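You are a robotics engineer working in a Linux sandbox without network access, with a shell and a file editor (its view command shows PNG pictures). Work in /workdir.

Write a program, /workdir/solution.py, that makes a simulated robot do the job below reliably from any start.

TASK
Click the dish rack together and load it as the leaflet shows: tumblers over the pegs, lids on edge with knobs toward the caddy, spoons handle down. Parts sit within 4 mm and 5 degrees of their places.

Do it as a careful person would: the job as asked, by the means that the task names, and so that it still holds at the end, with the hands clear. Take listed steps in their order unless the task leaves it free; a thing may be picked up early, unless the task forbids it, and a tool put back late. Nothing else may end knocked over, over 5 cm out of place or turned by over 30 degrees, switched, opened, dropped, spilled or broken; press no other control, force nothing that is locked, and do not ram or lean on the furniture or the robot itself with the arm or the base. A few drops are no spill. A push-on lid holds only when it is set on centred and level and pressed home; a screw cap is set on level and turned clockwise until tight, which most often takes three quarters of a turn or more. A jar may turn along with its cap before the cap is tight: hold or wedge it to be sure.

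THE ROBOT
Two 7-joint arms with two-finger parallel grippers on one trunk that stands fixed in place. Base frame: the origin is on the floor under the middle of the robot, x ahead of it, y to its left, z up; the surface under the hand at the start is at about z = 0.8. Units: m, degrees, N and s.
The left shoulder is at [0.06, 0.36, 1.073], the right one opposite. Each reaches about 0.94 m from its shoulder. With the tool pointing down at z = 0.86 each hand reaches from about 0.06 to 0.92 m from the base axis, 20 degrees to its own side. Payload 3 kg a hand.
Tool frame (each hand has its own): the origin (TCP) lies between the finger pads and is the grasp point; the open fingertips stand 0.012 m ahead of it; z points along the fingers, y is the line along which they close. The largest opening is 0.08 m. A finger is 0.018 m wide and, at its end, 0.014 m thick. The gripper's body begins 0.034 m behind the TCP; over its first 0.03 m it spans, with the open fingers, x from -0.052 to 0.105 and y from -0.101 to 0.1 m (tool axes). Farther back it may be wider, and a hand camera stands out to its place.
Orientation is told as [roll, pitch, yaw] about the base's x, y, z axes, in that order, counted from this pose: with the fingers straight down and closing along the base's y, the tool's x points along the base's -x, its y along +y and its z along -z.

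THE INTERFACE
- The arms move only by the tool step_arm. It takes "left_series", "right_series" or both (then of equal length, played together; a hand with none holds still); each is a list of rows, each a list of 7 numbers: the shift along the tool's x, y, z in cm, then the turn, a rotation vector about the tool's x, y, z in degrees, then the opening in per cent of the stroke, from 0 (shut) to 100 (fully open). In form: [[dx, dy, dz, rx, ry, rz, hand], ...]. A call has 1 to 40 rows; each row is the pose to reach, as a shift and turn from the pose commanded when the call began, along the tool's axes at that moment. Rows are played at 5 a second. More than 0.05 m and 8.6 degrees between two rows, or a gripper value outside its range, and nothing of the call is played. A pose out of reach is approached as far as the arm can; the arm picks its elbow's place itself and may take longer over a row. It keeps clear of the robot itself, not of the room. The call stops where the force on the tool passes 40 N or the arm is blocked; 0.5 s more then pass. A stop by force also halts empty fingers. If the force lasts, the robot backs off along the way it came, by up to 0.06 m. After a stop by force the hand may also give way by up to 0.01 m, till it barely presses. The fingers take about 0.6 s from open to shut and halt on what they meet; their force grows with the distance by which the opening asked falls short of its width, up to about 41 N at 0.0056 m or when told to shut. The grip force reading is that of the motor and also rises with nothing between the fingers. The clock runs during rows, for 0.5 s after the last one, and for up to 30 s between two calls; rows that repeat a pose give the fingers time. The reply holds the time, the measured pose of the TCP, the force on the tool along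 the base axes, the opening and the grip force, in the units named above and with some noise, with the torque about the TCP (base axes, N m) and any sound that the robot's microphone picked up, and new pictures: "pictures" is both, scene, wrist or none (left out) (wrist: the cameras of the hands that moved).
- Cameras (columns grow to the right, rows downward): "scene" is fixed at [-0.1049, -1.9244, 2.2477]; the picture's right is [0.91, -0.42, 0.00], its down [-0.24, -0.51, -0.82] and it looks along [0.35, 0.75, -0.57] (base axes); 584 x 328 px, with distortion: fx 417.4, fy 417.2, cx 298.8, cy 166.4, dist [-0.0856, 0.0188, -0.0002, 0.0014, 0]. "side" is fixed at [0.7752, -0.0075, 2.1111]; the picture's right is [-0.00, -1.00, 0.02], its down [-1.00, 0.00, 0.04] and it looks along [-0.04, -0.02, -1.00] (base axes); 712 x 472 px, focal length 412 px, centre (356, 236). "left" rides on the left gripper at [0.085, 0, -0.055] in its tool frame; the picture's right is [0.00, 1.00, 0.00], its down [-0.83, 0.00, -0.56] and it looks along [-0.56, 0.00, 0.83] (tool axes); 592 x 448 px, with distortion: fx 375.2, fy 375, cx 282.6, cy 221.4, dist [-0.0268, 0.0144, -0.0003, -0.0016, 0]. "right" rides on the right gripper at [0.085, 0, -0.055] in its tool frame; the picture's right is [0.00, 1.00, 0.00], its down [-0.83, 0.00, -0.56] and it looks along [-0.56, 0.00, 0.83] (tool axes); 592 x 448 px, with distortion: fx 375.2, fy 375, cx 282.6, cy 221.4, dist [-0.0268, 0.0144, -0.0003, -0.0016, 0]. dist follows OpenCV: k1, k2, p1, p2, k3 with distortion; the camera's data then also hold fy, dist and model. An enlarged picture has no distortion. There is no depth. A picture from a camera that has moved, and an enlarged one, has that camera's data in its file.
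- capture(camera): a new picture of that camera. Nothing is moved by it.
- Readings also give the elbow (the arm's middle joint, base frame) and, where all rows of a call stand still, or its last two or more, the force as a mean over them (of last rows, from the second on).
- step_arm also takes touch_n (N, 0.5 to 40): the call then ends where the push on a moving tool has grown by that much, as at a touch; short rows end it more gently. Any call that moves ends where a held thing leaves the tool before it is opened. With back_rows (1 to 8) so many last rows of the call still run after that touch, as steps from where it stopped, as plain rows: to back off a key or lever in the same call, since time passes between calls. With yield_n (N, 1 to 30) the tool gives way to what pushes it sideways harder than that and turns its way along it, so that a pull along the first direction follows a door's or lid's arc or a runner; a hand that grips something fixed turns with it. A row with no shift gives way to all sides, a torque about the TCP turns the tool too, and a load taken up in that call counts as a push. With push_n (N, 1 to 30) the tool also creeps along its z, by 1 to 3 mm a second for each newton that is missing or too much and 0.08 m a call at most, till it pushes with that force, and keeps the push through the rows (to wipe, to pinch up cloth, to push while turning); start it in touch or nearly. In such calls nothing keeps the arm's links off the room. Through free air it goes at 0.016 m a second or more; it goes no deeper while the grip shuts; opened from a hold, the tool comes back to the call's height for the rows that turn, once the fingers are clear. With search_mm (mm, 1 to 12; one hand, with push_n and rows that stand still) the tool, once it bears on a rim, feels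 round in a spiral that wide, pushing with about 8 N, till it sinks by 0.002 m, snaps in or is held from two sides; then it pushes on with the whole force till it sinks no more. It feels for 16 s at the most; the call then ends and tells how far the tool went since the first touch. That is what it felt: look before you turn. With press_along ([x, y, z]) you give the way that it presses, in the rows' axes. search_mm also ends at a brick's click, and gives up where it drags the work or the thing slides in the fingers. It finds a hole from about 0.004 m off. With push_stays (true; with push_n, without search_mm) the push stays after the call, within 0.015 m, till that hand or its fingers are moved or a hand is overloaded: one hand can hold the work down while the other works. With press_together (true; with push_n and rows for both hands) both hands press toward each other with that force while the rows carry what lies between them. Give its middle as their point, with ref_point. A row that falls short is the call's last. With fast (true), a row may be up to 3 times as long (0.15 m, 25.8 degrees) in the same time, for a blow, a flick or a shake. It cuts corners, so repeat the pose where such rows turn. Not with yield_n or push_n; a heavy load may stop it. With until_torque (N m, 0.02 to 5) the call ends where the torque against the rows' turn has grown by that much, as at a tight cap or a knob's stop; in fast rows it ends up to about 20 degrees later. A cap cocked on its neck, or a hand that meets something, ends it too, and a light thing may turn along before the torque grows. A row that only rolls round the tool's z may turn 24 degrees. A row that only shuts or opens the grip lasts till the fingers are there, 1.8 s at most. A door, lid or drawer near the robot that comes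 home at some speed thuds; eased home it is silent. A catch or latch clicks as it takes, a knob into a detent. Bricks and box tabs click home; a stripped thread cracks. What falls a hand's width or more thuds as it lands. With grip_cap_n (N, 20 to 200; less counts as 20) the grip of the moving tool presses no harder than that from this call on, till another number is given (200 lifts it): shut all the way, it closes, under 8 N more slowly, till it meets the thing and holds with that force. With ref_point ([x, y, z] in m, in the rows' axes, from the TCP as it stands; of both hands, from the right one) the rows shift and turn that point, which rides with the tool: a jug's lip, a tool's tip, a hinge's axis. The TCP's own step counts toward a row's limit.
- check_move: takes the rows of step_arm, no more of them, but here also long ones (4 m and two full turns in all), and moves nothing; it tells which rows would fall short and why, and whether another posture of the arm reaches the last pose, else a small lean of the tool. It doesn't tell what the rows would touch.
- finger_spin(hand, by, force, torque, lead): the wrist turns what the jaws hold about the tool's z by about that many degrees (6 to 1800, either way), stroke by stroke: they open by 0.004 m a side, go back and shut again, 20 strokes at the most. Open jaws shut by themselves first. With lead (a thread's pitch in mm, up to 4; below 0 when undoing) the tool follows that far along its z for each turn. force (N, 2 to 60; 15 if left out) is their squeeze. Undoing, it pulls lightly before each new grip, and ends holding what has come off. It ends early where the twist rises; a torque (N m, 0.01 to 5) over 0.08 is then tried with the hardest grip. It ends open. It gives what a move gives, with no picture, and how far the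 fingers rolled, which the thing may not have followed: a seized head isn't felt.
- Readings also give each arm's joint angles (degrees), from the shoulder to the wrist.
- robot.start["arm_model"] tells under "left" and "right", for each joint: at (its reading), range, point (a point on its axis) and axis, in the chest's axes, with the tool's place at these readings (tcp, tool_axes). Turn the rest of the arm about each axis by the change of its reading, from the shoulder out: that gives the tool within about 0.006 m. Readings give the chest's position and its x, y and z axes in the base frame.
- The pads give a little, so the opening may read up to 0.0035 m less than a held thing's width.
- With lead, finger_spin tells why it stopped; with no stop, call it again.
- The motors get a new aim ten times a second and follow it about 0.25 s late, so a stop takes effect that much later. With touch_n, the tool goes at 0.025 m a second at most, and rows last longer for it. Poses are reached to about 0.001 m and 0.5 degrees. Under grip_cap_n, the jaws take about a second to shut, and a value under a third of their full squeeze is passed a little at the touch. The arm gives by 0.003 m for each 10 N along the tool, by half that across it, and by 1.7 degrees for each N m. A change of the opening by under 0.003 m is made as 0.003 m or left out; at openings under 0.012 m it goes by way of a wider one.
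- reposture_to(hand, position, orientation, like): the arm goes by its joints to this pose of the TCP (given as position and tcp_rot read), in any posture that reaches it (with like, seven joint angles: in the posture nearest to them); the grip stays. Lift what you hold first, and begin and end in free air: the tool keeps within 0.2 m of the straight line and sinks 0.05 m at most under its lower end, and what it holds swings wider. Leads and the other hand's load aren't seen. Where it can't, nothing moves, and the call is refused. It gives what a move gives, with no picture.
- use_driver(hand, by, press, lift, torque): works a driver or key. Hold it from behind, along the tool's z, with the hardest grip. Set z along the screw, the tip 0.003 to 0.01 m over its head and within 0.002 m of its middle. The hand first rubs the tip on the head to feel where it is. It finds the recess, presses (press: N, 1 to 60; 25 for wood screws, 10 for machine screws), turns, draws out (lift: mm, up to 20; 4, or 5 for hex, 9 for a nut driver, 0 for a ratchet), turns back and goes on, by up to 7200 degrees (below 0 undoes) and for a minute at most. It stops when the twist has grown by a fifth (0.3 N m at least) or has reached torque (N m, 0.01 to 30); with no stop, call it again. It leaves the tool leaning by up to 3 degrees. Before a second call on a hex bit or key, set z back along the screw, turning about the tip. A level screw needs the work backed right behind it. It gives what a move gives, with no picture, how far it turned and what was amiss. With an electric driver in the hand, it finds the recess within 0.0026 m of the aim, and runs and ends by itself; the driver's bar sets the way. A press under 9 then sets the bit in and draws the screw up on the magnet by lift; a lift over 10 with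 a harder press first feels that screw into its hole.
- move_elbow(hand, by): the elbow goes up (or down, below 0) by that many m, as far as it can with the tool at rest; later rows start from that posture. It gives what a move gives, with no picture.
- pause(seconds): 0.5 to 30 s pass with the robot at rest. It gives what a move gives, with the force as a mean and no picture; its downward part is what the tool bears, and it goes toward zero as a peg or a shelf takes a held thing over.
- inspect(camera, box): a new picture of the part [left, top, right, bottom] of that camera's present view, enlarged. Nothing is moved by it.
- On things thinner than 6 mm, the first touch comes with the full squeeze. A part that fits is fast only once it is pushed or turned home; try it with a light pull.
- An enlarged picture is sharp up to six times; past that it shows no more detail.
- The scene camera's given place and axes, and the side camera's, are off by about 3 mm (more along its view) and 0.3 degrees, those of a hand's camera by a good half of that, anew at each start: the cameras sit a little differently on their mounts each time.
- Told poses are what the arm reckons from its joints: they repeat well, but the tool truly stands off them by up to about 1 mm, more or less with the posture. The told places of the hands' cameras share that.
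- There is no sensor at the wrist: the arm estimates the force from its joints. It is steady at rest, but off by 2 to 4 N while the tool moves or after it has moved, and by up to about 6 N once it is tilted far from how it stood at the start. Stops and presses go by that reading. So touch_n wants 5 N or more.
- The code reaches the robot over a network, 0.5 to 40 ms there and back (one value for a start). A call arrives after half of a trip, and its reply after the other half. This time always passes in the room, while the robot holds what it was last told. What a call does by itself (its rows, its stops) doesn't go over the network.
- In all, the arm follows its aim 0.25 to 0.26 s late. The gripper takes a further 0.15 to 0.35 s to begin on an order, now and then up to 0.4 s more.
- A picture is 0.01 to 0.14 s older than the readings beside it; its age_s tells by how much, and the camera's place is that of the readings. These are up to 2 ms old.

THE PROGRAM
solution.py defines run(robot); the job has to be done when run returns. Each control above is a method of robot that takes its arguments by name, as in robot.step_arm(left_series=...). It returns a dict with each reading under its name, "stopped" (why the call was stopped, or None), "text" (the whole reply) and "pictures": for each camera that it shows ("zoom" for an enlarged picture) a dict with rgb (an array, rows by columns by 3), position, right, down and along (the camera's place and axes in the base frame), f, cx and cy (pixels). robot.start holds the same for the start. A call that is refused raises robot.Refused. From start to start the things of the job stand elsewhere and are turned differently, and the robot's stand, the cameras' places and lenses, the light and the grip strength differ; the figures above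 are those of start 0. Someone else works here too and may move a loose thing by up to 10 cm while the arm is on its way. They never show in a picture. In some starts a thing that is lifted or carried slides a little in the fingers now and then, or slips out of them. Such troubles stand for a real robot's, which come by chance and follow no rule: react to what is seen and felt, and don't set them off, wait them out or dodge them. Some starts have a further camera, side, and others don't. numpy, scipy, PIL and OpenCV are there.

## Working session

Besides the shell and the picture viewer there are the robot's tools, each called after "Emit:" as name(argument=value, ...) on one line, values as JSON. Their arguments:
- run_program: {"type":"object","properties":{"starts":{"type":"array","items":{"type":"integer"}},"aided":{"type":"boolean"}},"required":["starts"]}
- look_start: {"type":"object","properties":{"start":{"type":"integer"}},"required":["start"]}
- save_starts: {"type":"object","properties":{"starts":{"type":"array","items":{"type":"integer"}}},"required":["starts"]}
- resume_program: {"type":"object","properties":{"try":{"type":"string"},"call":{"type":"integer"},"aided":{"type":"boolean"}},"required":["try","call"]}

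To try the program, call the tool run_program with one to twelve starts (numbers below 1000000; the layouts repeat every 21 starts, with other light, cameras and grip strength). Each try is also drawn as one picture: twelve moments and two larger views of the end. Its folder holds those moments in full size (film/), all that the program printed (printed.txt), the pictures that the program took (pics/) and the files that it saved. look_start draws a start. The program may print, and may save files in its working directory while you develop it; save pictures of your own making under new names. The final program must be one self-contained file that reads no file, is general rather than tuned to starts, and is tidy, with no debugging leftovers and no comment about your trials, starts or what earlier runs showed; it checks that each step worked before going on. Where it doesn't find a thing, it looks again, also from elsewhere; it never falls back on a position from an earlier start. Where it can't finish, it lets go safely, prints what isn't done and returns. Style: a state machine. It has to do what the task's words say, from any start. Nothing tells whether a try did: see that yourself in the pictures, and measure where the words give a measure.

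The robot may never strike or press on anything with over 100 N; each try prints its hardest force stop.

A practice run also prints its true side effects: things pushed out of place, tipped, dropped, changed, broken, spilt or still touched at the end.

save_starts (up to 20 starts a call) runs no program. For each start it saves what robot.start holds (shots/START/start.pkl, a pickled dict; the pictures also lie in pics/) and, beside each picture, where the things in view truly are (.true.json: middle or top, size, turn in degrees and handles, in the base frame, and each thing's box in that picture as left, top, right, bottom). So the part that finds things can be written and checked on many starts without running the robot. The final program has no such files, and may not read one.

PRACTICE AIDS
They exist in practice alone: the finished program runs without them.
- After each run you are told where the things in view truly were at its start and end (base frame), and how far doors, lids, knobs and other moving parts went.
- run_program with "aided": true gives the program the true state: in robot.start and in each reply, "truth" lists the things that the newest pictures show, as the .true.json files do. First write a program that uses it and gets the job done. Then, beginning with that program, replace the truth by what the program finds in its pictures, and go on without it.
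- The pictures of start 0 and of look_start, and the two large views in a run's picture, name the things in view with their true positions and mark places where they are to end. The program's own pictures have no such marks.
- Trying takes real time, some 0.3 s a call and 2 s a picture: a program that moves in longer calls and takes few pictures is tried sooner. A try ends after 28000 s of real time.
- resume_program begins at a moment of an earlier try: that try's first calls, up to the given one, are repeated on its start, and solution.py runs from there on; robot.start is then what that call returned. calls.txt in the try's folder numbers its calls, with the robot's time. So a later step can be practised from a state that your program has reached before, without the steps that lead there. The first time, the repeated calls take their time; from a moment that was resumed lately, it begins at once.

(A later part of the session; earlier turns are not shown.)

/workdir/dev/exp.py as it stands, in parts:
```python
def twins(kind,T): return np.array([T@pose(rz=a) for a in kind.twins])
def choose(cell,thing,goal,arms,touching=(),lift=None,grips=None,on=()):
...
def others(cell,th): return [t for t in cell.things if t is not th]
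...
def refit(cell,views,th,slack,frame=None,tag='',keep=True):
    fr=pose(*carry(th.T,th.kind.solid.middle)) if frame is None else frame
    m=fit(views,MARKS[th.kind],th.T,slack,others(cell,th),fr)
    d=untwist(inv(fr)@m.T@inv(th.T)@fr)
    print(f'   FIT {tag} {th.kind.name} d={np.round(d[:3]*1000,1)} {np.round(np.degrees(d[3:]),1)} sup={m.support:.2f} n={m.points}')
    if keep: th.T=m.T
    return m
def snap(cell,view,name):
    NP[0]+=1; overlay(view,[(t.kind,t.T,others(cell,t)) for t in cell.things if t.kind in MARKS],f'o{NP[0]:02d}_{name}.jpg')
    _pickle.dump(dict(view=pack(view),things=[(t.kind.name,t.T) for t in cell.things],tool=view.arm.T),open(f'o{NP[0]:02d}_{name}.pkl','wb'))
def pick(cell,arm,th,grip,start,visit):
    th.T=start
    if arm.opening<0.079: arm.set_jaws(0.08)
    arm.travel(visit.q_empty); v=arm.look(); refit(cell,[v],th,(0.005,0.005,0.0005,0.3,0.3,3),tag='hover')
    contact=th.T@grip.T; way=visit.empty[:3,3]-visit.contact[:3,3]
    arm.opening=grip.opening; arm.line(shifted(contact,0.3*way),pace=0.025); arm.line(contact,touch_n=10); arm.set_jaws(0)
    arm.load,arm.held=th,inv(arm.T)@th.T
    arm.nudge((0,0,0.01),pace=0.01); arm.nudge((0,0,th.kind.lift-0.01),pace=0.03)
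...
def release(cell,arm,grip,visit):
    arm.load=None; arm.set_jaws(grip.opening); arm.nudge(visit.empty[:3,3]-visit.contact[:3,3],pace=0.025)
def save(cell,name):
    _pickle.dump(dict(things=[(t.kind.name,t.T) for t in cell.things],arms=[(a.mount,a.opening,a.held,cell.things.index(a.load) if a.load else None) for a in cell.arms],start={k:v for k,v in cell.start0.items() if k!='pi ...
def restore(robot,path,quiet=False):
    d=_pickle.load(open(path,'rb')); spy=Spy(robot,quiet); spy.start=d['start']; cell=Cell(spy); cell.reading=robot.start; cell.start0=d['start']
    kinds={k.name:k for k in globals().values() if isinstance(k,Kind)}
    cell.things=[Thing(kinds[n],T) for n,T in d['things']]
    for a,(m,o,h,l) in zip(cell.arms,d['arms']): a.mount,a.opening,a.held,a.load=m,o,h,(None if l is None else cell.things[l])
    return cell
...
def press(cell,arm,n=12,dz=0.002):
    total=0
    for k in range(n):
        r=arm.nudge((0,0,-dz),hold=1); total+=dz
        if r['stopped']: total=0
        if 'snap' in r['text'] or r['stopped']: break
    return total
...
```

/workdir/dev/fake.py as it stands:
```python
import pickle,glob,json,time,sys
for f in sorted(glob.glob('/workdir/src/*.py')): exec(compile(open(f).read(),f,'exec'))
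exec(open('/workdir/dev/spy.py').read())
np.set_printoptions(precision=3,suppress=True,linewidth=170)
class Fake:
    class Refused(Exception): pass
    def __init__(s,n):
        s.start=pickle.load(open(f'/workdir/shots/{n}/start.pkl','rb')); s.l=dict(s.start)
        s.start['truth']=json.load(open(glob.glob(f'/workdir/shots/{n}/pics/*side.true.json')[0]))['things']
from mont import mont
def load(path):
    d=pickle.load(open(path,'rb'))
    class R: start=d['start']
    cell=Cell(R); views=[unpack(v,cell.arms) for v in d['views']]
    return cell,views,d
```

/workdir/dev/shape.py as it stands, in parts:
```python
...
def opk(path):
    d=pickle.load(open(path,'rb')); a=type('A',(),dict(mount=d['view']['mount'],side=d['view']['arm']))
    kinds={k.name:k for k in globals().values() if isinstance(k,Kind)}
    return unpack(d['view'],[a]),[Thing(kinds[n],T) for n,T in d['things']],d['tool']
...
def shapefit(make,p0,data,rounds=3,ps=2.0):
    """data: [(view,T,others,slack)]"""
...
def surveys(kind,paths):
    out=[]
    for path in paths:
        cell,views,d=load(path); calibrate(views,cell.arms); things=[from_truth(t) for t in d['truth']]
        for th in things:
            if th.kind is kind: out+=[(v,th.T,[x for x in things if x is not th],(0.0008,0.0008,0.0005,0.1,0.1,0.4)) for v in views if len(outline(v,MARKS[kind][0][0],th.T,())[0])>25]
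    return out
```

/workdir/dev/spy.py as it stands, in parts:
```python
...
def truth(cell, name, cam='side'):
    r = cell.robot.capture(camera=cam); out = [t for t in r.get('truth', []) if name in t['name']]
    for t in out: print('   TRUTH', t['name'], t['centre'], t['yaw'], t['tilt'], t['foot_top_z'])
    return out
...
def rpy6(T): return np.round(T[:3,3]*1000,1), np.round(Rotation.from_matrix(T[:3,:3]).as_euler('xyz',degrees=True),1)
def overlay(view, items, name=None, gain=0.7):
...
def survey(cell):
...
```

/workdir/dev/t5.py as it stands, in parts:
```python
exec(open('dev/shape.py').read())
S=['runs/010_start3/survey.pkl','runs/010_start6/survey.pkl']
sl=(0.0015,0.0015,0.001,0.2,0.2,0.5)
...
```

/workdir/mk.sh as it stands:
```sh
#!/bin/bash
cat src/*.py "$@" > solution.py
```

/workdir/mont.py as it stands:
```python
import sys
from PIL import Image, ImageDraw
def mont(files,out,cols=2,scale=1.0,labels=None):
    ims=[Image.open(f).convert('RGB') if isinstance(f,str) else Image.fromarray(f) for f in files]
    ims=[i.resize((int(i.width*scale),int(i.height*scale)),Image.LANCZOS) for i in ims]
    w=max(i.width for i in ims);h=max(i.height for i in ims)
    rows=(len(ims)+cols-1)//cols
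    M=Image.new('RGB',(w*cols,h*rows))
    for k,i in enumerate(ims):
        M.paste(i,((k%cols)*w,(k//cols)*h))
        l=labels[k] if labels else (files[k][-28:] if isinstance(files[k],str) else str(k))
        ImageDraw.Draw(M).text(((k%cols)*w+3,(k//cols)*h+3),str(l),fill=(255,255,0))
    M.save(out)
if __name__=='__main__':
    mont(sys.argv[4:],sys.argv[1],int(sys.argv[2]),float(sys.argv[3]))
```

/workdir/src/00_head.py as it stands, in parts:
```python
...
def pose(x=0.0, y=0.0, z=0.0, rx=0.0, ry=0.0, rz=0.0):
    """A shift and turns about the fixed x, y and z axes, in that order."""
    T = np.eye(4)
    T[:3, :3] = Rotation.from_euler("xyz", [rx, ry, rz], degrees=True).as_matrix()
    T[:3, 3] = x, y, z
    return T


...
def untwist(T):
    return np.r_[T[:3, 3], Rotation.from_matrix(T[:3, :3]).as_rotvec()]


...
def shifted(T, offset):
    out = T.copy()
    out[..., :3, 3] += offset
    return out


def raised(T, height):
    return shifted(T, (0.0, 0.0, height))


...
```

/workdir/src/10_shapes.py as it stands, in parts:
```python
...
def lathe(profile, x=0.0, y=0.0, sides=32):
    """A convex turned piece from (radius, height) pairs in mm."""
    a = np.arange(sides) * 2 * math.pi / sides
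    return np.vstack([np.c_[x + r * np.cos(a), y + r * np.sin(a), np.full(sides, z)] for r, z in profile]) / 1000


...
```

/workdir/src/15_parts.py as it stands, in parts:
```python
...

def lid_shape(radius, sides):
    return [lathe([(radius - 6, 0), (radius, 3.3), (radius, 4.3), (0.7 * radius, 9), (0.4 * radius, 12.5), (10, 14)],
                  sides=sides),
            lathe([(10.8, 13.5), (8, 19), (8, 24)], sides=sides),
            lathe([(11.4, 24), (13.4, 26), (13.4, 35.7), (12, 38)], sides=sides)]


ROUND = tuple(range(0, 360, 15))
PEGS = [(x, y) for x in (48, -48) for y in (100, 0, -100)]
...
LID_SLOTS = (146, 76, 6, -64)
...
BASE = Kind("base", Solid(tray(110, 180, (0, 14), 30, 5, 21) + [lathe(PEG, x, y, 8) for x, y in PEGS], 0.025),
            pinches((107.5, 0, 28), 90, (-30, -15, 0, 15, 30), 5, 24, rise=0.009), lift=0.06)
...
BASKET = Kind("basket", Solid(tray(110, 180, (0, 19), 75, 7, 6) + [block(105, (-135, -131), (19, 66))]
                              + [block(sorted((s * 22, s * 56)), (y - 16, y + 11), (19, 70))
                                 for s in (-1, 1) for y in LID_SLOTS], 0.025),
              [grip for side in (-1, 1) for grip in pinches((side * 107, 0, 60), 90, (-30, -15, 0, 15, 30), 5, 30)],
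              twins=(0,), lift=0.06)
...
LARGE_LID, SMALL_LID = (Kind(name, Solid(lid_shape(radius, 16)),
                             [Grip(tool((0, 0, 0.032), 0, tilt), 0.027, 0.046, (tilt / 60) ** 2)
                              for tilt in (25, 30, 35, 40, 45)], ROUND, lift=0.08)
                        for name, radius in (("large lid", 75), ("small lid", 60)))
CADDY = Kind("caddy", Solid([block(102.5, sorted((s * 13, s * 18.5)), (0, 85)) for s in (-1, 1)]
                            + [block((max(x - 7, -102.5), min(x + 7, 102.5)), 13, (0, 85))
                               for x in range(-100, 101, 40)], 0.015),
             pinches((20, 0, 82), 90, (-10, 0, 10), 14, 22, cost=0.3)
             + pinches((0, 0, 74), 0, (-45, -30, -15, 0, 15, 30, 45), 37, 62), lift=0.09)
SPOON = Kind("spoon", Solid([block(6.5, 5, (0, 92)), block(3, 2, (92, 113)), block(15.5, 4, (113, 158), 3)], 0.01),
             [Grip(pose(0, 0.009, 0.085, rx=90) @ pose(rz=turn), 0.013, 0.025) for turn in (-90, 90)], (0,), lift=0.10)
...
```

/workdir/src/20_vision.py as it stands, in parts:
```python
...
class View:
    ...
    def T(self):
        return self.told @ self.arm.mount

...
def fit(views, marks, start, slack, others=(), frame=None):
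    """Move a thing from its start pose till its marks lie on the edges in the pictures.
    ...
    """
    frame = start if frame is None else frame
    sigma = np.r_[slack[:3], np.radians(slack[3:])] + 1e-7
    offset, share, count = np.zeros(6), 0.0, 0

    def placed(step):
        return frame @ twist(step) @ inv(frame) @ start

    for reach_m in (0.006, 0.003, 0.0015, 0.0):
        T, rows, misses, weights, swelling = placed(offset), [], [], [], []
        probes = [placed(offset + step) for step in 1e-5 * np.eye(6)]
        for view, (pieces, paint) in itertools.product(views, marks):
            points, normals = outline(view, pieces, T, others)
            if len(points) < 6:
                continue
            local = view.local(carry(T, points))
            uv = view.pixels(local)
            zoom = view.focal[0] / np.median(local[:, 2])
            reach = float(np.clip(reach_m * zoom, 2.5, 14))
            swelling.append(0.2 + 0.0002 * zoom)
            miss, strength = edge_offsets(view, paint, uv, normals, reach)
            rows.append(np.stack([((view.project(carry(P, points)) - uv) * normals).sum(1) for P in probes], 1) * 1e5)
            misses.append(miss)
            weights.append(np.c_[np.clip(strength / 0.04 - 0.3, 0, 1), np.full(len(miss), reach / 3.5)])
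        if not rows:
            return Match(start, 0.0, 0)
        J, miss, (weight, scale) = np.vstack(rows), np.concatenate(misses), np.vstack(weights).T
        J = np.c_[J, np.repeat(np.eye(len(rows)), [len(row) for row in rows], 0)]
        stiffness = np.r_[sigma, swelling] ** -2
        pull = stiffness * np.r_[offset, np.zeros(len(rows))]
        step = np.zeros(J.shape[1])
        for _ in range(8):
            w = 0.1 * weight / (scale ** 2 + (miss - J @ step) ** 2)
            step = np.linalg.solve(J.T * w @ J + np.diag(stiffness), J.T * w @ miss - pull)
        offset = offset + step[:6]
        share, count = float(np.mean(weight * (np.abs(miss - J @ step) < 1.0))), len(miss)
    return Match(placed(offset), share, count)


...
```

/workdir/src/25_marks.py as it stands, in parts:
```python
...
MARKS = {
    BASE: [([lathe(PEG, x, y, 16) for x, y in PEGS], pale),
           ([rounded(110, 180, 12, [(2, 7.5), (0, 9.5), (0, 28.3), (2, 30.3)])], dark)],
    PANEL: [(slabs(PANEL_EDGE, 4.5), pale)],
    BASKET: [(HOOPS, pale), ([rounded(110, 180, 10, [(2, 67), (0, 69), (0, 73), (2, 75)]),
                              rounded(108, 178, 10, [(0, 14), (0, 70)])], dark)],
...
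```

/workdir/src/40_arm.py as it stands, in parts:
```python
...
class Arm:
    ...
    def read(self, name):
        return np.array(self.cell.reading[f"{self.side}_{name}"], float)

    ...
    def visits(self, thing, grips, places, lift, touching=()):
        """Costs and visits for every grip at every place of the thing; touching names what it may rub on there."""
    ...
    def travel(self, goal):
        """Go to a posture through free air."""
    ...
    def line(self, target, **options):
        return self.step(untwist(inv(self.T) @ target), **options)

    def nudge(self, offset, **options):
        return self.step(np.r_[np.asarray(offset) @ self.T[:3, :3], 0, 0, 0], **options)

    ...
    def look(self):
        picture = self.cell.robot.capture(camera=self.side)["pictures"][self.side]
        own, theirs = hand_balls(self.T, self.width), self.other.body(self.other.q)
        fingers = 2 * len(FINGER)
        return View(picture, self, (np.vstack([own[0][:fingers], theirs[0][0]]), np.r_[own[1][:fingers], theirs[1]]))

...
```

View /workdir/v/a.png

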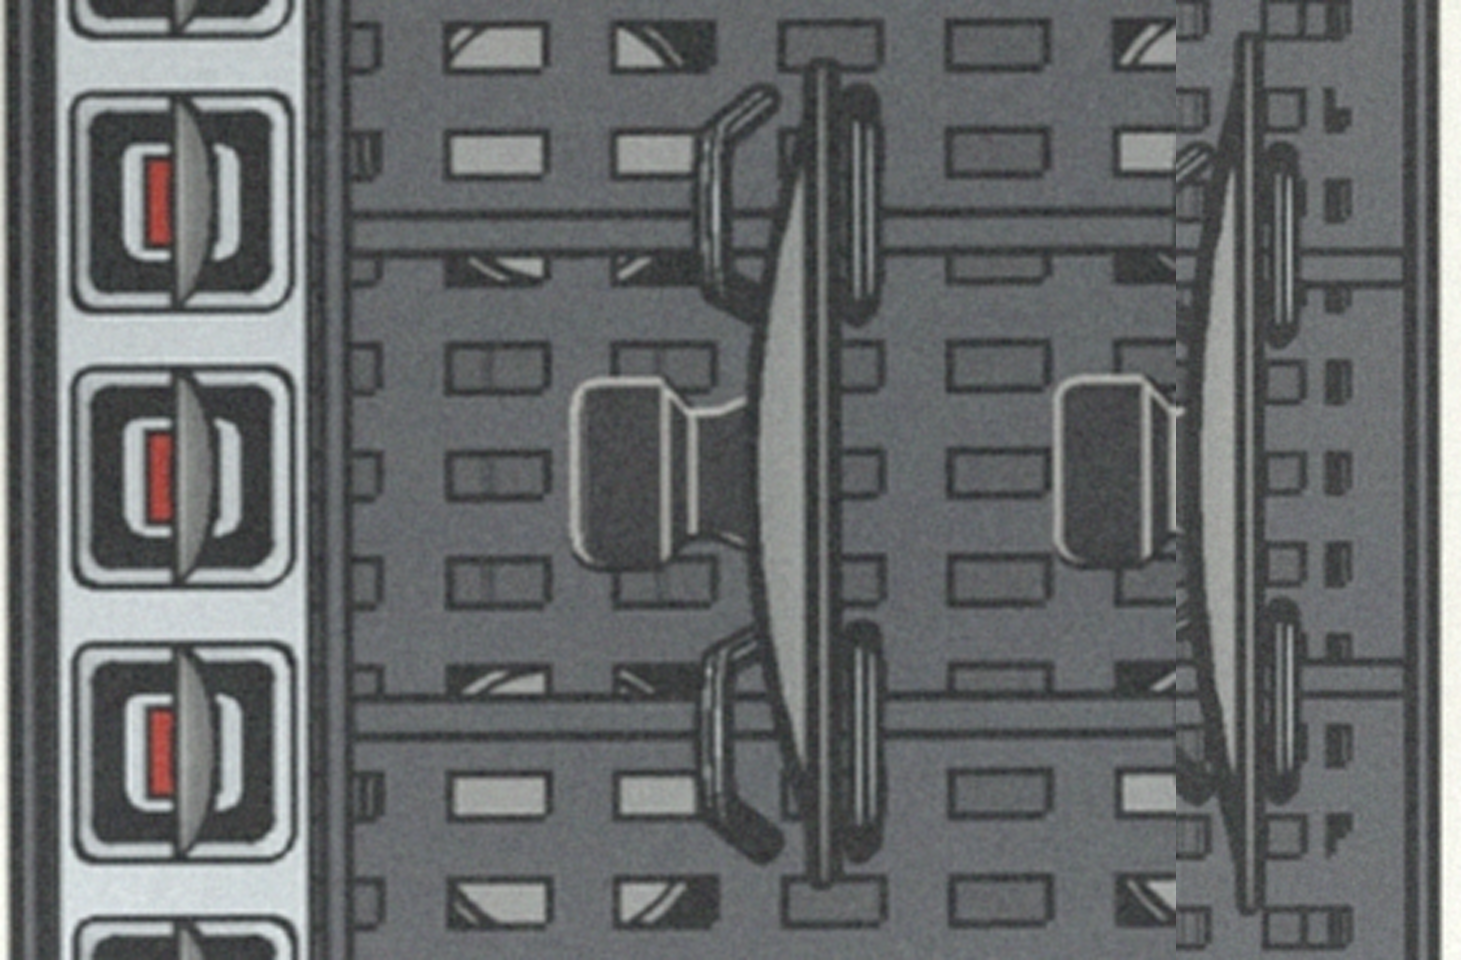

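```bash
cd /workdir && cat > dev/t7.py <<'EOF'
exec(open('dev/shape.py').read())
for kind,fs,R in ((LARGE_LID,('o01_lid','o04_lid'),75),(SMALL_LID,('o07_lid','o10_lid'),60)):
    data=[]
    for f in fs:
        v,things,tl=opk(f'runs/017_start3/{f}.pkl'); th=min((t for t in things if t.kind is kind),key=lambda t:norm(t.T[:3,3]-tl[:3,3]))
        data.append((v,th.T,[],(0.001,0.001,0.001,0.7,0.7,0.01)))
    data+=surveys(kind,['runs/010_start3/survey.pkl'])
    def make(R,c0,z1,z2,d7,d4,d1,rs,rn,zn,rh,zh,zt,rt):
        p=[lathe([(R-c0,0),(R,z1),(R,z2),(0.7*R,d7),(0.4*R,d4),(10,d1)],sides=48),lathe([(rs,13.5),(rn,zn)]),lathe([(rn,zn),(rn,22)]),lathe([(rn,21),(rh,zh),(rh,zt),(rt,38)])]
        return [(p,colour),(p[1:],dark)]
    p=shapefit(make,dict(R=R,c0=1.5,z1=1.5,z2=3,d7=9,d4=12,d1=13.5,rs=10.5,rn=8.5,zn=19,rh=13.4,zh=25,zt=36,rt=11.5),data,rounds=4,ps=1.5)
    MARKS[kind]=make(**p)
    for k in (0,1):
        v=data[k][0]; m=fit([v],MARKS[kind],data[k][1],(0.002,0.002,0.002,3,3,0)); print(m.support,untwist(inv(data[k][1])@m.T)*np.repeat([1000,57.3],3)); overlay(v,[(kind,m.T,())],f'v/l{R}_{k}.jpg')
EOF
python dev/t7.py && python mont.py v/a.png 2 0.65 v/l75_0.jpg v/l60_1.jpg
```

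```text
R=75.10±0.16 c0=3.36±0.18 z1=3.29±0.19 z2=3.84±0.08 d7=7.94±0.12 d4=11.70±0.09 d1=13.50±1.50 rs=10.72±0.14 rn=8.55±0.07 zn=17.40±0.29 rh=13.15±0.13 zh=24.64±0.19 zt=36.35±0.33 rt=9.75±0.25 dil [ 0.01  -0.182] med 0.24 1888
0.7031130638324989 [ 0.364 -0.039  0.509  0.012 -0.56  -0.   ]
0.7007402427550545 [ 0.448 -0.204  0.226  0.011 -0.311  0.   ]
R=59.49±0.14 c0=1.16±0.09 z1=1.27±0.13 z2=3.64±0.07 d7=7.57±0.12 d4=11.26±0.10 d1=13.04±0.25 rs=10.46±0.11 rn=8.58±0.07 zn=17.33±0.25 rh=12.71±0.13 zh=25.55±0.27 zt=35.44±0.46 rt=9.89±0.22 dil [0.461 0.377] med 0.26 1650
0.46982745801409087 [-1.176  0.061  0.151 -0.19   0.661 -0.   ]
0.537237276269202 [ 0.162  0.086  0.703  0.123 -1.054 -0.   ]
```

View /workdir/v/a.png

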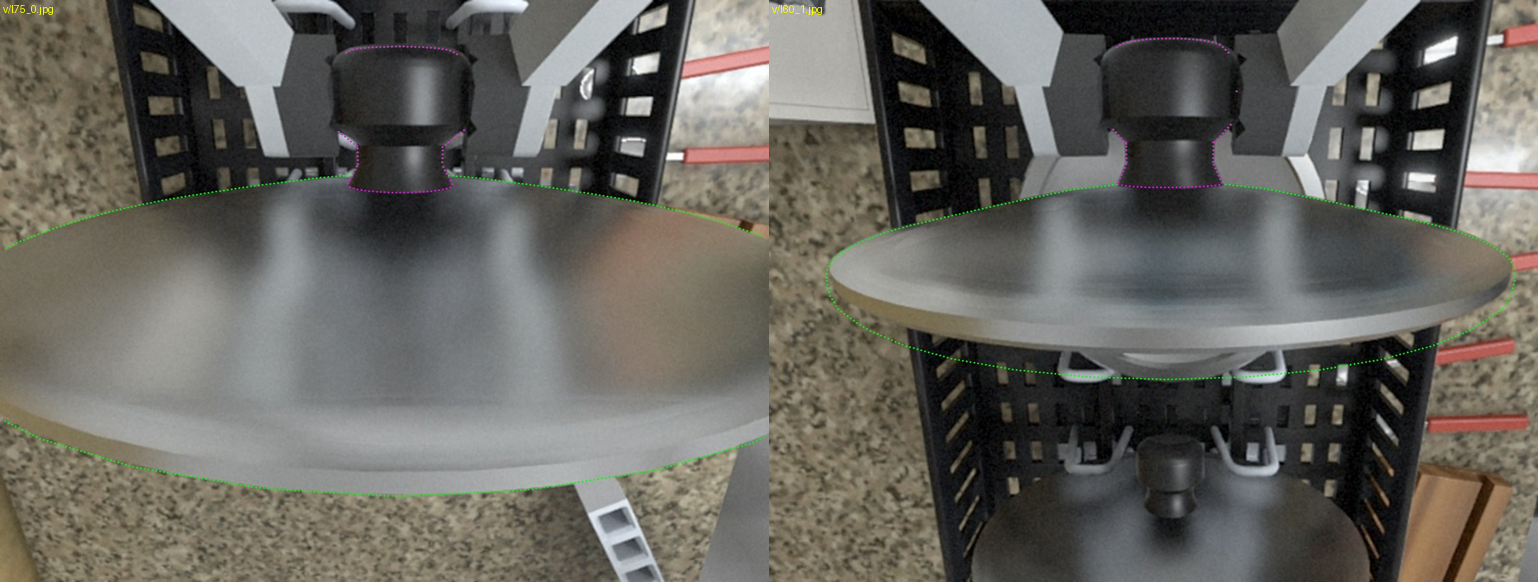

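```bash
cd /workdir && python - <<'EOF'
import re
p='src/15_parts.py'; s=open(p).read()
a=s.index('def lid_shape'); b=s.index('ROUND =')
s=s[:a]+'''def lid_shape(radius, sides):
    return [lathe([(radius - 2, 0), (radius, 2), (radius, 3.8), (0.85 * radius, 6), (0.7 * radius, 8),
                   (0.4 * radius, 11.6), (10, 13.5)], sides=sides),
            lathe([(10.7, 13.5), (8.6, 17.4)], sides=sides), lathe([(8.6, 17.4), (8.6, 22)], sides=sides),
            lathe([(8.6, 21), (13.1, 24.7), (13.1, 36.2), (10, 38)], sides=sides)]


'''+s[b:]
open(p,'w').write(s)
p='src/20_vision.py'; s=open(p).read()
s=s.replace("for reach_m in (0.006, 0.003, 0.0015, 0.0):","for reach_m in (0.006, 0.003, 0.0015, 0.0008):")
s=s.replace("np.clip(reach_m * zoom, 2.5, 14)","np.clip(reach_m * zoom, 2.5, 20)")
s=s.replace("(np.abs(miss - J @ step) < 1.0)","(np.abs(miss - J @ step) < 1.4 * scale)")
open(p,'w').write(s)
EOF
cat >> dev/exp.py <<'EOF'
def inhand2(cell,arm,views,slack=(0.003,0.001,0.003,1,5,1),tag=''):
    th=arm.load; T0=th.T; ms=[fit(views,MARKS[th.kind],arm.T@pose(ry=a)@inv(arm.T)@T0,slack,others(cell,th),arm.T) for a in (0,-5,5,-10,10)]
    m=max(ms,key=lambda m:m.support); d=untwist(inv(arm.T)@m.T@inv(T0)@arm.T)
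    print(f'   INHAND {tag} d={np.round(d[:3]*1000,1)} {np.round(np.degrees(d[3:]),1)} sup={[round(m.support,2) for m in ms]}')
    th.T=m.T; arm.held=inv(arm.T)@m.T
EOF
cat > dev/e10.py <<'EOF'
def run(robot):
    cell=restore(robot,'/workdir/runs/014_start3/c.pkl'); L,R=cell.arms
    of=lambda k:[t for t in cell.things if t.kind is k]
    base,bk=of(BASE)[0],of(BASKET)[0]; cell.robot.quiet=True
    for y,lid,(back,y67) in zip(LID_SLOTS,of(LARGE_LID)+of(SMALL_LID),((0,4),(4,5.3),(0,4),(6,5.3))):
        h=0.0985 if lid.kind is LARGE_LID else 0.0813
        rel=pose(0,(y+y67)/1000+(h-0.067)*math.tan(math.radians(back)),h+0.0005,rx=90-back)
        arm,grip,start,va,end,vb=choose(cell,lid,bk.T@rel,[R],[bk]); rel=inv(bk.T)@end
        pick(cell,arm,lid,grip,start,va); v=arm.look(); inhand2(cell,arm,[v],tag='lifted')
        arm.travel(vb.q_loaded); arm.line(shifted(end@inv(arm.held),(0,-0.004,0.055))); v=arm.look(); inhand2(cell,arm,[v],tag='hover'); m=refit(cell,[v],bk,(0.003,0.003,0.001,0.2,0.2,1),keep=False); snap(cell,v,'lid')
        end=m.T@rel; contact=end@inv(arm.held)
        arm.line(shifted(contact,(0,-0.004,0.05))); arm.line(shifted(contact,(0,-0.002,0.008)),touch_n=7); arm.line(contact,pace=0.005); v=arm.look(); inhand2(cell,arm,[v],tag='in')
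        T=inv(m.T)@lid.T; print('in',T[:3,3].round(4),T[:3,2].round(3),arm.read('force'))
        release(cell,arm,grip,vb); v=arm.look(); snap(cell,v,'lidset')
    R.travel(R.home); truth(cell,'lid'); save(cell,'d')
EOF
./mk.sh dev/spy.py dev/exp.py dev/e10.py
```

```text
(no output)
```

Emit:
resume_program(try="014_start3", call=153, aided=true)

```text
start 3: the program ran to its end; ended at 299 s after 85 calls; force stops 0; side effects: none; picture: runs/019_start3/film.png
truly, at the start (base frame, m): rack base middle [0.797, -0.098, 0.829], turned -163.0 degrees; small tumbler middle [0.467, -0.405, 0.844], turned -91.0 degrees; small tumbler middle [0.464, -0.51, 0.844], turned -91.0 degrees; small tumbler middle [0.461, -0.615, 0.844], turned -91.0 degrees; small tumbler middle [0.562, -0.408, 0.844], turned -91.0 degrees; small tumbler middle [0.559, -0.513, 0.844], turned -91.0 degrees; small tumbler middle [0.556, -0.618, 0.844], turned -91.0 degrees; rack basket middle [0.726, 0.358, 0.837], turned 177.0 degrees; large washed lid middle [0.856, -0.43, 0.823], turned -91.0 degrees; large washed lid middle [0.851, -0.615, 0.823], turned -91.0 degrees; small washed lid middle [0.686, -0.431, 0.823], turned -91.0 degrees; small washed lid middle [0.682, -0.596, 0.823], turned -91.0 degrees; spoon caddy middle [0.517, 0.431, 0.842], turned -63.0 degrees; red-handled spoon middle [0.5, 0.044, 0.805], turned 92.0 degrees; red-handled spoon middle [0.526, -0.021, 0.805], turned 100.0 degrees; red-handled spoon middle [0.516, -0.099, 0.805], turned 99.0 degrees
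truly, at the end (base frame, m): rack base middle [0.746, -0.116, 0.829], turned 180.0 degrees; small tumbler middle [0.467, -0.405, 0.844], turned -91.0 degrees; small tumbler middle [0.464, -0.51, 0.844], turned -91.0 degrees; small tumbler middle [0.461, -0.615, 0.844], turned -91.0 degrees; small tumbler middle [0.562, -0.408, 0.844], turned -91.0 degrees; small tumbler middle [0.559, -0.513, 0.844], turned -91.0 degrees; small tumbler middle [0.556, -0.618, 0.844], turned -91.0 degrees; rack basket middle [0.746, -0.115, 0.979], turned 180.0 degrees; large washed lid middle [0.747, 0.008, 1.039], turned -176.0 degrees; large washed lid middle [0.747, -0.062, 1.039], turned 178.0 degrees; small washed lid middle [0.746, -0.131, 1.021], turned -13.0 degrees; small washed lid middle [0.745, -0.201, 1.022], turned -176.0 degrees; spoon caddy middle [0.517, 0.431, 0.842], turned -63.0 degrees; red-handled spoon middle [0.5, 0.044, 0.805], turned 92.0 degrees; red-handled spoon middle [0.526, -0.021, 0.805], turned 100.0 degrees; red-handled spoon middle [0.516, -0.099, 0.805], turned 99.0 degrees
CHOOSE large lid 1.96 right 2
   FIT hover large lid d=[-0.1 -0.6 -0.2] [-0.  -0.   0.1] sup=0.99 n=253
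   INHAND lifted d=[ 0.3  0.9 -0.3] [-0.1 -0.3 -0.2] sup=[0.84, 0.84, 0.74, 0.32, 0.3]
   INHAND hover d=[-0.8 -0.1  0.6] [ 0.1  0.1 -0.1] sup=[0.68, 0.53, 0.62, 0.4, 0.32]
   FIT  basket d=[ 0.9 -1.1  0.2] [ 0.  -0.  -0.3] sup=0.98 n=133
   INHAND in d=[-0.   0.1 -0.3] [ 0.   0.4 -0.1] sup=[0.79, 0.61, 0.7, 0.42, 0.43]
in [0.0003 0.1489 0.0989] [ 0.006 -1.    -0.002] [ 0.4  0.4 -1.3]
CHOOSE large lid 1.65 right 1
   FIT hover large lid d=[ 0.5  0.2 -0.2] [-0.  -0.   0.1] sup=0.97 n=265
   INHAND lifted d=[ 0.2  0.6 -0.3] [ 0.  -0.2  0. ] sup=[0.79, 0.86, 0.79, 0.79, 0.53]
   INHAND hover d=[-0.7  0.5 -0.3] [ 0.2  0.2 -0.1] sup=[0.75, 0.71, 0.71, 0.49, 0.41]
   FIT  basket d=[ 1.2 -1.7 -0.4] [-0.  -0.  -0.2] sup=0.98 n=116
   INHAND in d=[-0.3 -0.6  0.5] [-0.  -0.5  0.1] sup=[0.73, 0.73, 0.74, 0.71, 0.16]
in [-0.0006  0.0833  0.0982] [-0.    -0.997  0.082] [ 0.4  0.2 -0.6]
CHOOSE small lid 2.92 right 1
   FIT hover small lid d=[ 0.4 -1.7 -0.2] [-0.1 -0.   0. ] sup=0.94 n=237
   INHAND lifted d=[ 0.1  1.  -0.2] [-0.  -0.3 -0. ] sup=[0.75, 0.76, 0.68, 0.76, 0.34]
   INHAND hover d=[-1.  -0.7  0.4] [ 0. -0.  0.] sup=[0.72, 0.72, 0.72, 0.72, 0.34]
   FIT  basket d=[ 1.  -1.3 -0.2] [-0.1 -0.1 -0.3] sup=0.95 n=249
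   INHAND in d=[ 0.1  0.1 -0.1] [-0.1  0.3  0.1] sup=[0.71, 0.71, 0.71, 0.71, 0.45]
in [0.0006 0.0101 0.0823] [-0.001 -1.     0.   ] [ 0.4  0.3 -0.2]
CHOOSE small lid 2.88 right 1
   FIT hover small lid d=[-0.6 -0.5 -0.1] [-0.  -0.   0.1] sup=0.95 n=238
   INHAND lifted d=[0.2 0.4 0.1] [-0.  -0.3 -0. ] sup=[0.81, 0.81, 0.82, 0.82, 0.38]
   INHAND hover d=[-1.1 -0.2 -0. ] [ 0.1 -0.  -0. ] sup=[0.74, 0.36, 0.74, 0.34, 0.3]
   FIT  basket d=[ 1.1 -1.4 -0.3] [-0.1 -0.  -0.3] sup=0.97 n=254
   INHAND in d=[-0.1 -0.2  0.5] [-0.1  0.1  0. ] sup=[0.65, 0.64, 0.65, 0.64, 0.39]
in [-0.0003 -0.0569  0.0817] [-0.002 -0.995  0.1  ] [-0.3  0.8  0.6]
   TRUTH large washed lid [0.747, 0.008, 1.039] -176.0 95 [0.932, 1.146]
   TRUTH large washed lid [0.747, -0.062, 1.039] 178.0 93 [0.937, 1.142]
   TRUTH small washed lid [0.746, -0.131, 1.021] -13.0 98 [0.937, 1.105]
   TRUTH small washed lid [0.745, -0.201, 1.022] -176.0 94 [0.936, 1.108]
SAVED d after call 85
```

```bash
cd /workdir && cat > dev/e12.py <<'EOF'
def run(robot):
    cell=restore(robot,'/workdir/runs/019_start3/d.pkl'); L,R=cell.arms
    of=lambda k:[t for t in cell.things if t.kind is k]
    base,bk,cd=of(BASE)[0],of(BASKET)[0],of(CADDY)[0]; cell.robot.quiet=True
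    for y,lid in zip(LID_SLOTS,of(LARGE_LID)+of(SMALL_LID)): lid.T=bk.T@pose(0,(y-3.5)/1000,0.0985 if lid.kind is LARGE_LID else 0.0813,rx=94)
    arm,grip,start,va,end,vb=choose(cell,cd,pose(0.72,0.13,0.8,rz=20),[L])
    pick(cell,arm,cd,grip,start,va); print(arm.width); arm.travel(vb.q_loaded); v=arm.look(); inhand2(cell,arm,[v]); snap(cell,v,'caddy')
    arm.line(raised(end@inv(arm.held),0.01)); arm.line(raised(end@inv(arm.held),-0.003),touch_n=7); release(cell,arm,grip,vb); cd.T=end; truth(cell,'caddy')
    try: arm,grip,start,va,end,vb=choose(cell,cd,bk.T@pose(0,-0.155,0.019),[R],[bk])
    except ValueError:
        arm,grip,start,va,end,vb=choose(cell,cd,pose(0.52,0.17,0.83,rz=-30),[L]); return
    L.travel(L.home)
    pick(cell,arm,cd,grip,start,va); print(arm.width); arm.travel(vb.q_loaded); arm.line(raised(end@inv(arm.held),0.065)); v=arm.look(); inhand2(cell,arm,[v]); m=refit(cell,[v],bk,(0.003,0.003,0.001,0.2,0.2,1),keep=False); snap(cell,v,'caddy')
    end=m.T@inv(bk.T)@end; contact=end@inv(arm.held); print('contact',rpy6(contact)[0]); cell.robot.quiet=False
    arm.line(raised(contact,0.065)); arm.line(raised(contact,-0.004),touch_n=7); total=press(cell,arm,4,0.004); arm.nudge((0,0,0.8*total)); cell.robot.quiet=True
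    release(cell,arm,grip,vb); cd.T=end; v=arm.look(); refit(cell,[v],cd,(0.003,0.003,0.003,1,1,1)); snap(cell,v,'caddyset'); truth(cell,'caddy'); R.travel(R.home); save(cell,'e')
    for x,sp in zip((80,40,0),of(SPOON)):
        arm,grip,start,va,end,vb=choose(cell,sp,cd.T@pose(x/1000,0,0.014,rz=180 if cd.T[0,0]>0 else 0),[R],[cd])
        pick(cell,arm,sp,grip,start,va); print(arm.width); arm.travel(vb.q_loaded); arm.line(raised(end@inv(arm.held),0.08)); v=arm.look(); inhand2(cell,arm,[v]); m=refit(cell,[v],cd,(0.003,0.003,0.003,0.3,0.3,1),keep=False); snap(cell,v,'spoon')
        contact=end@inv(arm.held); print('contact',rpy6(contact)[0]); cell.robot.quiet=False
        arm.line(raised(contact,0.02)); arm.line(contact,touch_n=7); cell.robot.quiet=True; release(cell,arm,grip,vb); sp.T=end; v=arm.look(); snap(cell,v,'spoonset')
    R.travel(R.home); truth(cell,'spoon'); save(cell,'f')
EOF
./mk.sh dev/spy.py dev/exp.py dev/e12.py; tail -1 runs/019_start3/calls.txt
```

```text
238 298.6 s capture
```

Emit:
resume_program(try="019_start3", call=238, aided=true)

```text
start 3: the program ran to its end; ended at 321 s after 15 calls; force stops 0; side effects: none; picture: runs/020_start3/film.png
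truly, at the start (base frame, m): rack base middle [0.797, -0.098, 0.829], turned -163.0 degrees; small tumbler middle [0.467, -0.405, 0.844], turned -91.0 degrees; small tumbler middle [0.464, -0.51, 0.844], turned -91.0 degrees; small tumbler middle [0.461, -0.615, 0.844], turned -91.0 degrees; small tumbler middle [0.562, -0.408, 0.844], turned -91.0 degrees; small tumbler middle [0.559, -0.513, 0.844], turned -91.0 degrees; small tumbler middle [0.556, -0.618, 0.844], turned -91.0 degrees; rack basket middle [0.726, 0.358, 0.837], turned 177.0 degrees; large washed lid middle [0.856, -0.43, 0.823], turned -91.0 degrees; large washed lid middle [0.851, -0.615, 0.823], turned -91.0 degrees; small washed lid middle [0.686, -0.431, 0.823], turned -91.0 degrees; small washed lid middle [0.682, -0.596, 0.823], turned -91.0 degrees; spoon caddy middle [0.517, 0.431, 0.842], turned -63.0 degrees; red-handled spoon middle [0.5, 0.044, 0.805], turned 92.0 degrees; red-handled spoon middle [0.526, -0.021, 0.805], turned 100.0 degrees; red-handled spoon middle [0.516, -0.099, 0.805], turned 99.0 degrees
truly, at the end (base frame, m): rack base middle [0.746, -0.116, 0.829], turned 180.0 degrees; small tumbler middle [0.467, -0.405, 0.844], turned -91.0 degrees; small tumbler middle [0.464, -0.51, 0.844], turned -91.0 degrees; small tumbler middle [0.461, -0.615, 0.844], turned -91.0 degrees; small tumbler middle [0.562, -0.408, 0.844], turned -91.0 degrees; small tumbler middle [0.559, -0.513, 0.844], turned -91.0 degrees; small tumbler middle [0.556, -0.618, 0.844], turned -91.0 degrees; rack basket middle [0.746, -0.115, 0.979], turned 180.0 degrees; large washed lid middle [0.747, 0.008, 1.039], turned -176.0 degrees; large washed lid middle [0.747, -0.062, 1.039], turned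 178.0 degrees; small washed lid middle [0.746, -0.131, 1.021], turned -13.0 degrees; small washed lid middle [0.745, -0.201, 1.022], turned -176.0 degrees; spoon caddy middle [0.721, 0.131, 0.842], turned 20.0 degrees; red-handled spoon middle [0.5, 0.044, 0.805], turned 92.0 degrees; red-handled spoon middle [0.526, -0.021, 0.805], turned 100.0 degrees; red-handled spoon middle [0.516, -0.099, 0.805], turned 99.0 degrees
CHOOSE caddy 1.93 left 1
   FIT hover caddy d=[-0.6  0.2 -0.2] [ 0.1 -0.1  0.3] sup=0.97 n=367
0.0144
   INHAND  d=[ 0.4 -0.5 -0.3] [0.  0.1 0. ] sup=[0.89, 0.89, 0.89, 0.35, 0.38]
   TRUTH spoon caddy [0.721, 0.131, 0.842] 20.0 0 [0.8, 0.885]
CHOOSE caddy inf None inf
CHOOSE caddy 1.68 left 1
```

```bash
cd /workdir && cat > dev/t6.py <<'EOF'
exec(open('dev/fake.py').read()); exec(open('dev/exp.py').read())
class R0: start=pickle.load(open('runs/019_start3/d.pkl','rb'))['start']; Refused=Exception
cell=restore(R0,'runs/019_start3/d.pkl'); L,R=cell.arms
of=lambda k:[t for t in cell.things if t.kind is k]
bk,cd=of(BASKET)[0],of(CADDY)[0]
for y,lid in zip(LID_SLOTS,of(LARGE_LID)+of(SMALL_LID)): lid.T=bk.T@pose(0,(y-3.5)/1000,0.0985 if lid.kind is LARGE_LID else 0.0813,rx=94)
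for arm in (L,R): print(arm.visits(cd,CADDY.grips,twins(CADDY,bk.T@pose(0,-0.155,0.019)),0.09,[bk])[0].min(1))
for x,y,a in ((0.72,0.13,20),(0.72,0.16,0),(0.7,0.2,0),(0.7,0.2,45),(0.7,0.2,90),(0.65,0.2,135),(0.6,0.2,90),(0.55,0.12,0),(0.5,0.2,90),(0.55,-0.35,0),(0.55,-0.3,0)):
    t=time.time(); print(x,y,a,*[(lambda c:(c[:6].min().round(1),c[6:].min().round(1)))(arm.visits(cd,CADDY.grips,twins(CADDY,pose(x,y,0.8,rz=a)),0.09)[0]) for arm in (L,R)],round(time.time()-t,2))
EOF
python dev/t6.py | sed 's/np.float64//g'
```

```text
[inf inf inf inf inf inf inf inf inf inf inf inf inf inf inf inf inf inf inf inf]
[0.584 0.485 0.579 0.466 0.581 0.451   inf   inf   inf   inf   inf   inf   inf   inf   inf   inf   inf   inf   inf   inf]
0.72 0.13 20 ((0.9), (inf)) ((inf), (inf)) 0.11
0.72 0.16 0 ((0.4), (inf)) ((inf), (inf)) 0.09
0.7 0.2 0 ((0.3), (0.3)) ((inf), (inf)) 0.11
0.7 0.2 45 ((0.3), (0.3)) ((inf), (inf)) 0.1
0.7 0.2 90 ((0.3), (0.3)) ((inf), (inf)) 0.12
0.65 0.2 135 ((inf), (inf)) ((inf), (inf)) 0.12
0.6 0.2 90 ((0.3), (0.3)) ((0.6), (1.1)) 0.14
0.55 0.12 0 ((inf), (inf)) ((inf), (inf)) 0.16
0.5 0.2 90 ((inf), (inf)) ((inf), (inf)) 0.14
0.55 -0.35 0 ((inf), (inf)) ((0.5), (inf)) 0.08
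0.55 -0.3 0 ((inf), (inf)) ((inf), (inf)) 0.13
```

```bash
cd /workdir && sed -i 's/pose(0.72,0.13,0.8,rz=20),\[L\])/pose(0.6,0.2,0.8,rz=90),[L])/' dev/e12.py && ./mk.sh dev/spy.py dev/exp.py dev/e12.py
```

```text
(no output)
```

Emit:
resume_program(try="019_start3", call=238, aided=true)

```text
start 3: the program ran to its end; ended at 435 s after 100 calls; force stops 1, the hardest at 43 N; side effects: none; picture: runs/021_start3/film.png
truly, at the start (base frame, m): rack base middle [0.797, -0.098, 0.829], turned -163.0 degrees; small tumbler middle [0.467, -0.405, 0.844], turned -91.0 degrees; small tumbler middle [0.464, -0.51, 0.844], turned -91.0 degrees; small tumbler middle [0.461, -0.615, 0.844], turned -91.0 degrees; small tumbler middle [0.562, -0.408, 0.844], turned -91.0 degrees; small tumbler middle [0.559, -0.513, 0.844], turned -91.0 degrees; small tumbler middle [0.556, -0.618, 0.844], turned -91.0 degrees; rack basket middle [0.726, 0.358, 0.837], turned 177.0 degrees; large washed lid middle [0.856, -0.43, 0.823], turned -91.0 degrees; large washed lid middle [0.851, -0.615, 0.823], turned -91.0 degrees; small washed lid middle [0.686, -0.431, 0.823], turned -91.0 degrees; small washed lid middle [0.682, -0.596, 0.823], turned -91.0 degrees; spoon caddy middle [0.517, 0.431, 0.842], turned -63.0 degrees; red-handled spoon middle [0.5, 0.044, 0.805], turned 92.0 degrees; red-handled spoon middle [0.526, -0.021, 0.805], turned 100.0 degrees; red-handled spoon middle [0.516, -0.099, 0.805], turned 99.0 degrees
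truly, at the end (base frame, m): rack base middle [0.746, -0.116, 0.829], turned 180.0 degrees; small tumbler middle [0.467, -0.405, 0.844], turned -91.0 degrees; small tumbler middle [0.464, -0.51, 0.844], turned -91.0 degrees; small tumbler middle [0.461, -0.615, 0.844], turned -91.0 degrees; small tumbler middle [0.562, -0.408, 0.844], turned -91.0 degrees; small tumbler middle [0.559, -0.513, 0.844], turned -91.0 degrees; small tumbler middle [0.556, -0.618, 0.844], turned -91.0 degrees; rack basket middle [0.746, -0.115, 0.979], turned 180.0 degrees; large washed lid middle [0.747, 0.005, 1.036], turned -170.0 degrees; large washed lid middle [0.746, -0.062, 1.039], turned 177.0 degrees; small washed lid middle [0.746, -0.132, 1.02], turned -17.0 degrees; small washed lid middle [0.745, -0.202, 1.02], turned -171.0 degrees; spoon caddy middle [0.746, -0.271, 1.003], turned 179.0 degrees; red-handled spoon middle [0.669, -0.37, 0.883], turned 180.0 degrees; red-handled spoon middle [0.707, -0.272, 1.045], turned -180.0 degrees; red-handled spoon middle [0.747, -0.272, 1.045], turned -180.0 degrees
.7272, -0.2732, 1.0983] r=[-0.1, 10.4, 89.8] F=[0.2, -1.7, 13.9] w=0.0144
#34 t=343.5 r step p=[0.7271, -0.2717, 1.0977] r=[-0.5, 10.4, 89.8] F=[-1.1, -0.2, 19.5] w=0.0144
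#35 t=344.4 r step p=[0.7271, -0.2707, 1.0973] r=[-0.7, 10.2, 89.8] F=[0.6, 2.1, 25.6] w=0.0144
#36 t=345.1 r step p=[0.7273, -0.2734, 1.0974] r=[-0.4, 9.8, 90.0] F=[1.7, 0.3, 5.5] w=0.0144
   FIT  caddy d=[-0.5  0.8 -0.2] [-0.   0.   0.1] sup=0.07 n=161
   TRUTH spoon caddy [0.746, -0.251, 1.034] 180.0 61 [0.997, 1.07]
SAVED e after call 41
CHOOSE spoon 4.15 right 0
   FIT hover spoon d=[-0.2  0.7 -0.1] [0.  0.1 0. ] sup=0.85 n=195
0.0115
   INHAND  d=[-1.8  0.4 -0.8] [-0.  -0.1 -0. ] sup=[0.96, 0.97, 0.97, 0.97, 0.91]
   FIT  caddy d=[0. 0. 0.] [-0. -0.  0.] sup=0.00 n=0
contact [ 667.5 -281.4 1057.2]
#55 t=371.8 r step p=[0.6681, -0.2787, 1.0932] r=[-123.1, -89.2, -146.6] F=[-2.4, 2.6, 37.3] w=0.0118
#56 t=372.7 r step p=[0.6691, -0.2818, 1.0923] r=[-106.0, -89.1, -163.8] F=[-0.5, -2.7, 3.1] w=0.0118 stopped in row 1 (right hand): the force on the tool passed its limit at 43 N (the readings are from after the stop); the commanded pose is now the measured one
CHOOSE spoon 4.21 right 0
#60 t=376.6 r step p=[0.6693, -0.3791, 1.0917] r=[-106.8, -89.1, -163.0] F=[-0.5, -0.2, 0.6] w=0.0799 heard: thud
   FIT hover spoon d=[-0.4  1.  -0.1] [-0.   0.1  0.1] sup=0.85 n=196
0.0115
   INHAND  d=[-1.   0.1 -0.9] [-0.  -0.4  0. ] sup=[0.97, 0.97, 0.97, 0.97, 0.94]
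   FIT  caddy d=[0. 0. 0.] [-0. -0.  0.] sup=0.00 n=0
contact [ 708.  -281.1 1058.5]
#75 t=399.1 r step p=[0.7073, -0.2818, 1.0783] r=[53.5, -89.7, 37.0] F=[-1.6, 1.1, 0.5] w=0.0115
#76 t=400.4 r step p=[0.7077, -0.2813, 1.0588] r=[48.7, -89.7, 41.8] F=[-1.2, 1.8, 0.3] w=0.0115
CHOOSE spoon 4.43 right 0
   FIT hover spoon d=[ 0.8  0.6 -0. ] [-0.   0.  -0.2] sup=0.86 n=197
0.0115
   INHAND  d=[-0.5  0.4 -0.4] [-0.1 -0.  -0.2] sup=[0.98, 0.98, 0.98, 0.98, 0.97]
   FIT  caddy d=[0. 0. 0.] [-0. -0.  0.] sup=0.00 n=0
contact [ 747.7 -281.1 1058.7]
#94 t=427.9 r step p=[0.7477, -0.2812, 1.0788] r=[58.8, -89.7, 31.5] F=[-0.8, 0.4, 0.8] w=0.0115
#95 t=429.2 r step p=[0.7478, -0.2814, 1.0576] r=[50.2, -89.6, 40.1] F=[-0.8, 0.0, 0.5] w=0.0115
   TRUTH spoon caddy [0.746, -0.271, 1.003] 179.0 0 [0.961, 1.046]
   TRUTH red-handled spoon [0.669, -0.37, 0.883] 180.0 0 [0.804, 0.962]
   TRUTH red-handled spoon [0.707, -0.272, 1.045] -180.0 0 [0.966, 1.124]
   TRUTH red-handled spoon [0.747, -0.272, 1.045] -180.0 0 [0.966, 1.124]
SAVED f after call 100
```

```bash
cd /workdir && cut -c1-130 runs/021_start3/printed.txt | sed -n 6,22p;  python mont.py v/a.png 3 0.42 $(ls runs/021_start3/o*.jpg | tail -n +2 | head -6)
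```

```text
   TRUTH spoon caddy [0.602, 0.203, 0.842] -90.0 0 [0.8, 0.885]
CHOOSE caddy 1.55 right 5
   FIT hover caddy d=[ 2.9  1.7 -0.5] [-0.1 -0.1  0.1] sup=0.88 n=336
0.0144
   INHAND  d=[ 0.3  0.5 -0.3] [-0.  -0.2 -0.1] sup=[0.98, 0.98, 0.98, 0.41, 0.74]
   FIT  basket d=[ 0.6 -3.6 -0.5] [0.  0.  0.3] sup=0.45 n=173
contact [ 727.5 -273.6 1042.1]
#30 t=339.5 r step p=[0.7272, -0.2741, 1.1065] r=[0.1, 10.0, 89.9] F=[0.5, -0.9, -0.2] w=0.0144
#31 t=340.8 r step p=[0.7271, -0.2737, 1.0984] r=[-0.1, 10.1, 89.9] F=[1.3, -1.6, 1.8] w=0.0144 stopped in row 1 (right hand): the
#32 t=341.7 r step p=[0.7271, -0.2734, 1.0983] r=[-0.1, 10.3, 89.9] F=[0.6, -1.6, 9.0] w=0.0144
#33 t=342.6 r step p=[0.7272, -0.2732, 1.0983] r=[-0.1, 10.4, 89.8] F=[0.2, -1.7, 13.9] w=0.0144
#34 t=343.5 r step p=[0.7271, -0.2717, 1.0977] r=[-0.5, 10.4, 89.8] F=[-1.1, -0.2, 19.5] w=0.0144
#35 t=344.4 r step p=[0.7271, -0.2707, 1.0973] r=[-0.7, 10.2, 89.8] F=[0.6, 2.1, 25.6] w=0.0144
#36 t=345.1 r step p=[0.7273, -0.2734, 1.0974] r=[-0.4, 9.8, 90.0] F=[1.7, 0.3, 5.5] w=0.0144
   FIT  caddy d=[-0.5  0.8 -0.2] [-0.   0.   0.1] sup=0.07 n=161
   TRUTH spoon caddy [0.746, -0.251, 1.034] 180.0 61 [0.997, 1.07]
SAVED e after call 41
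```

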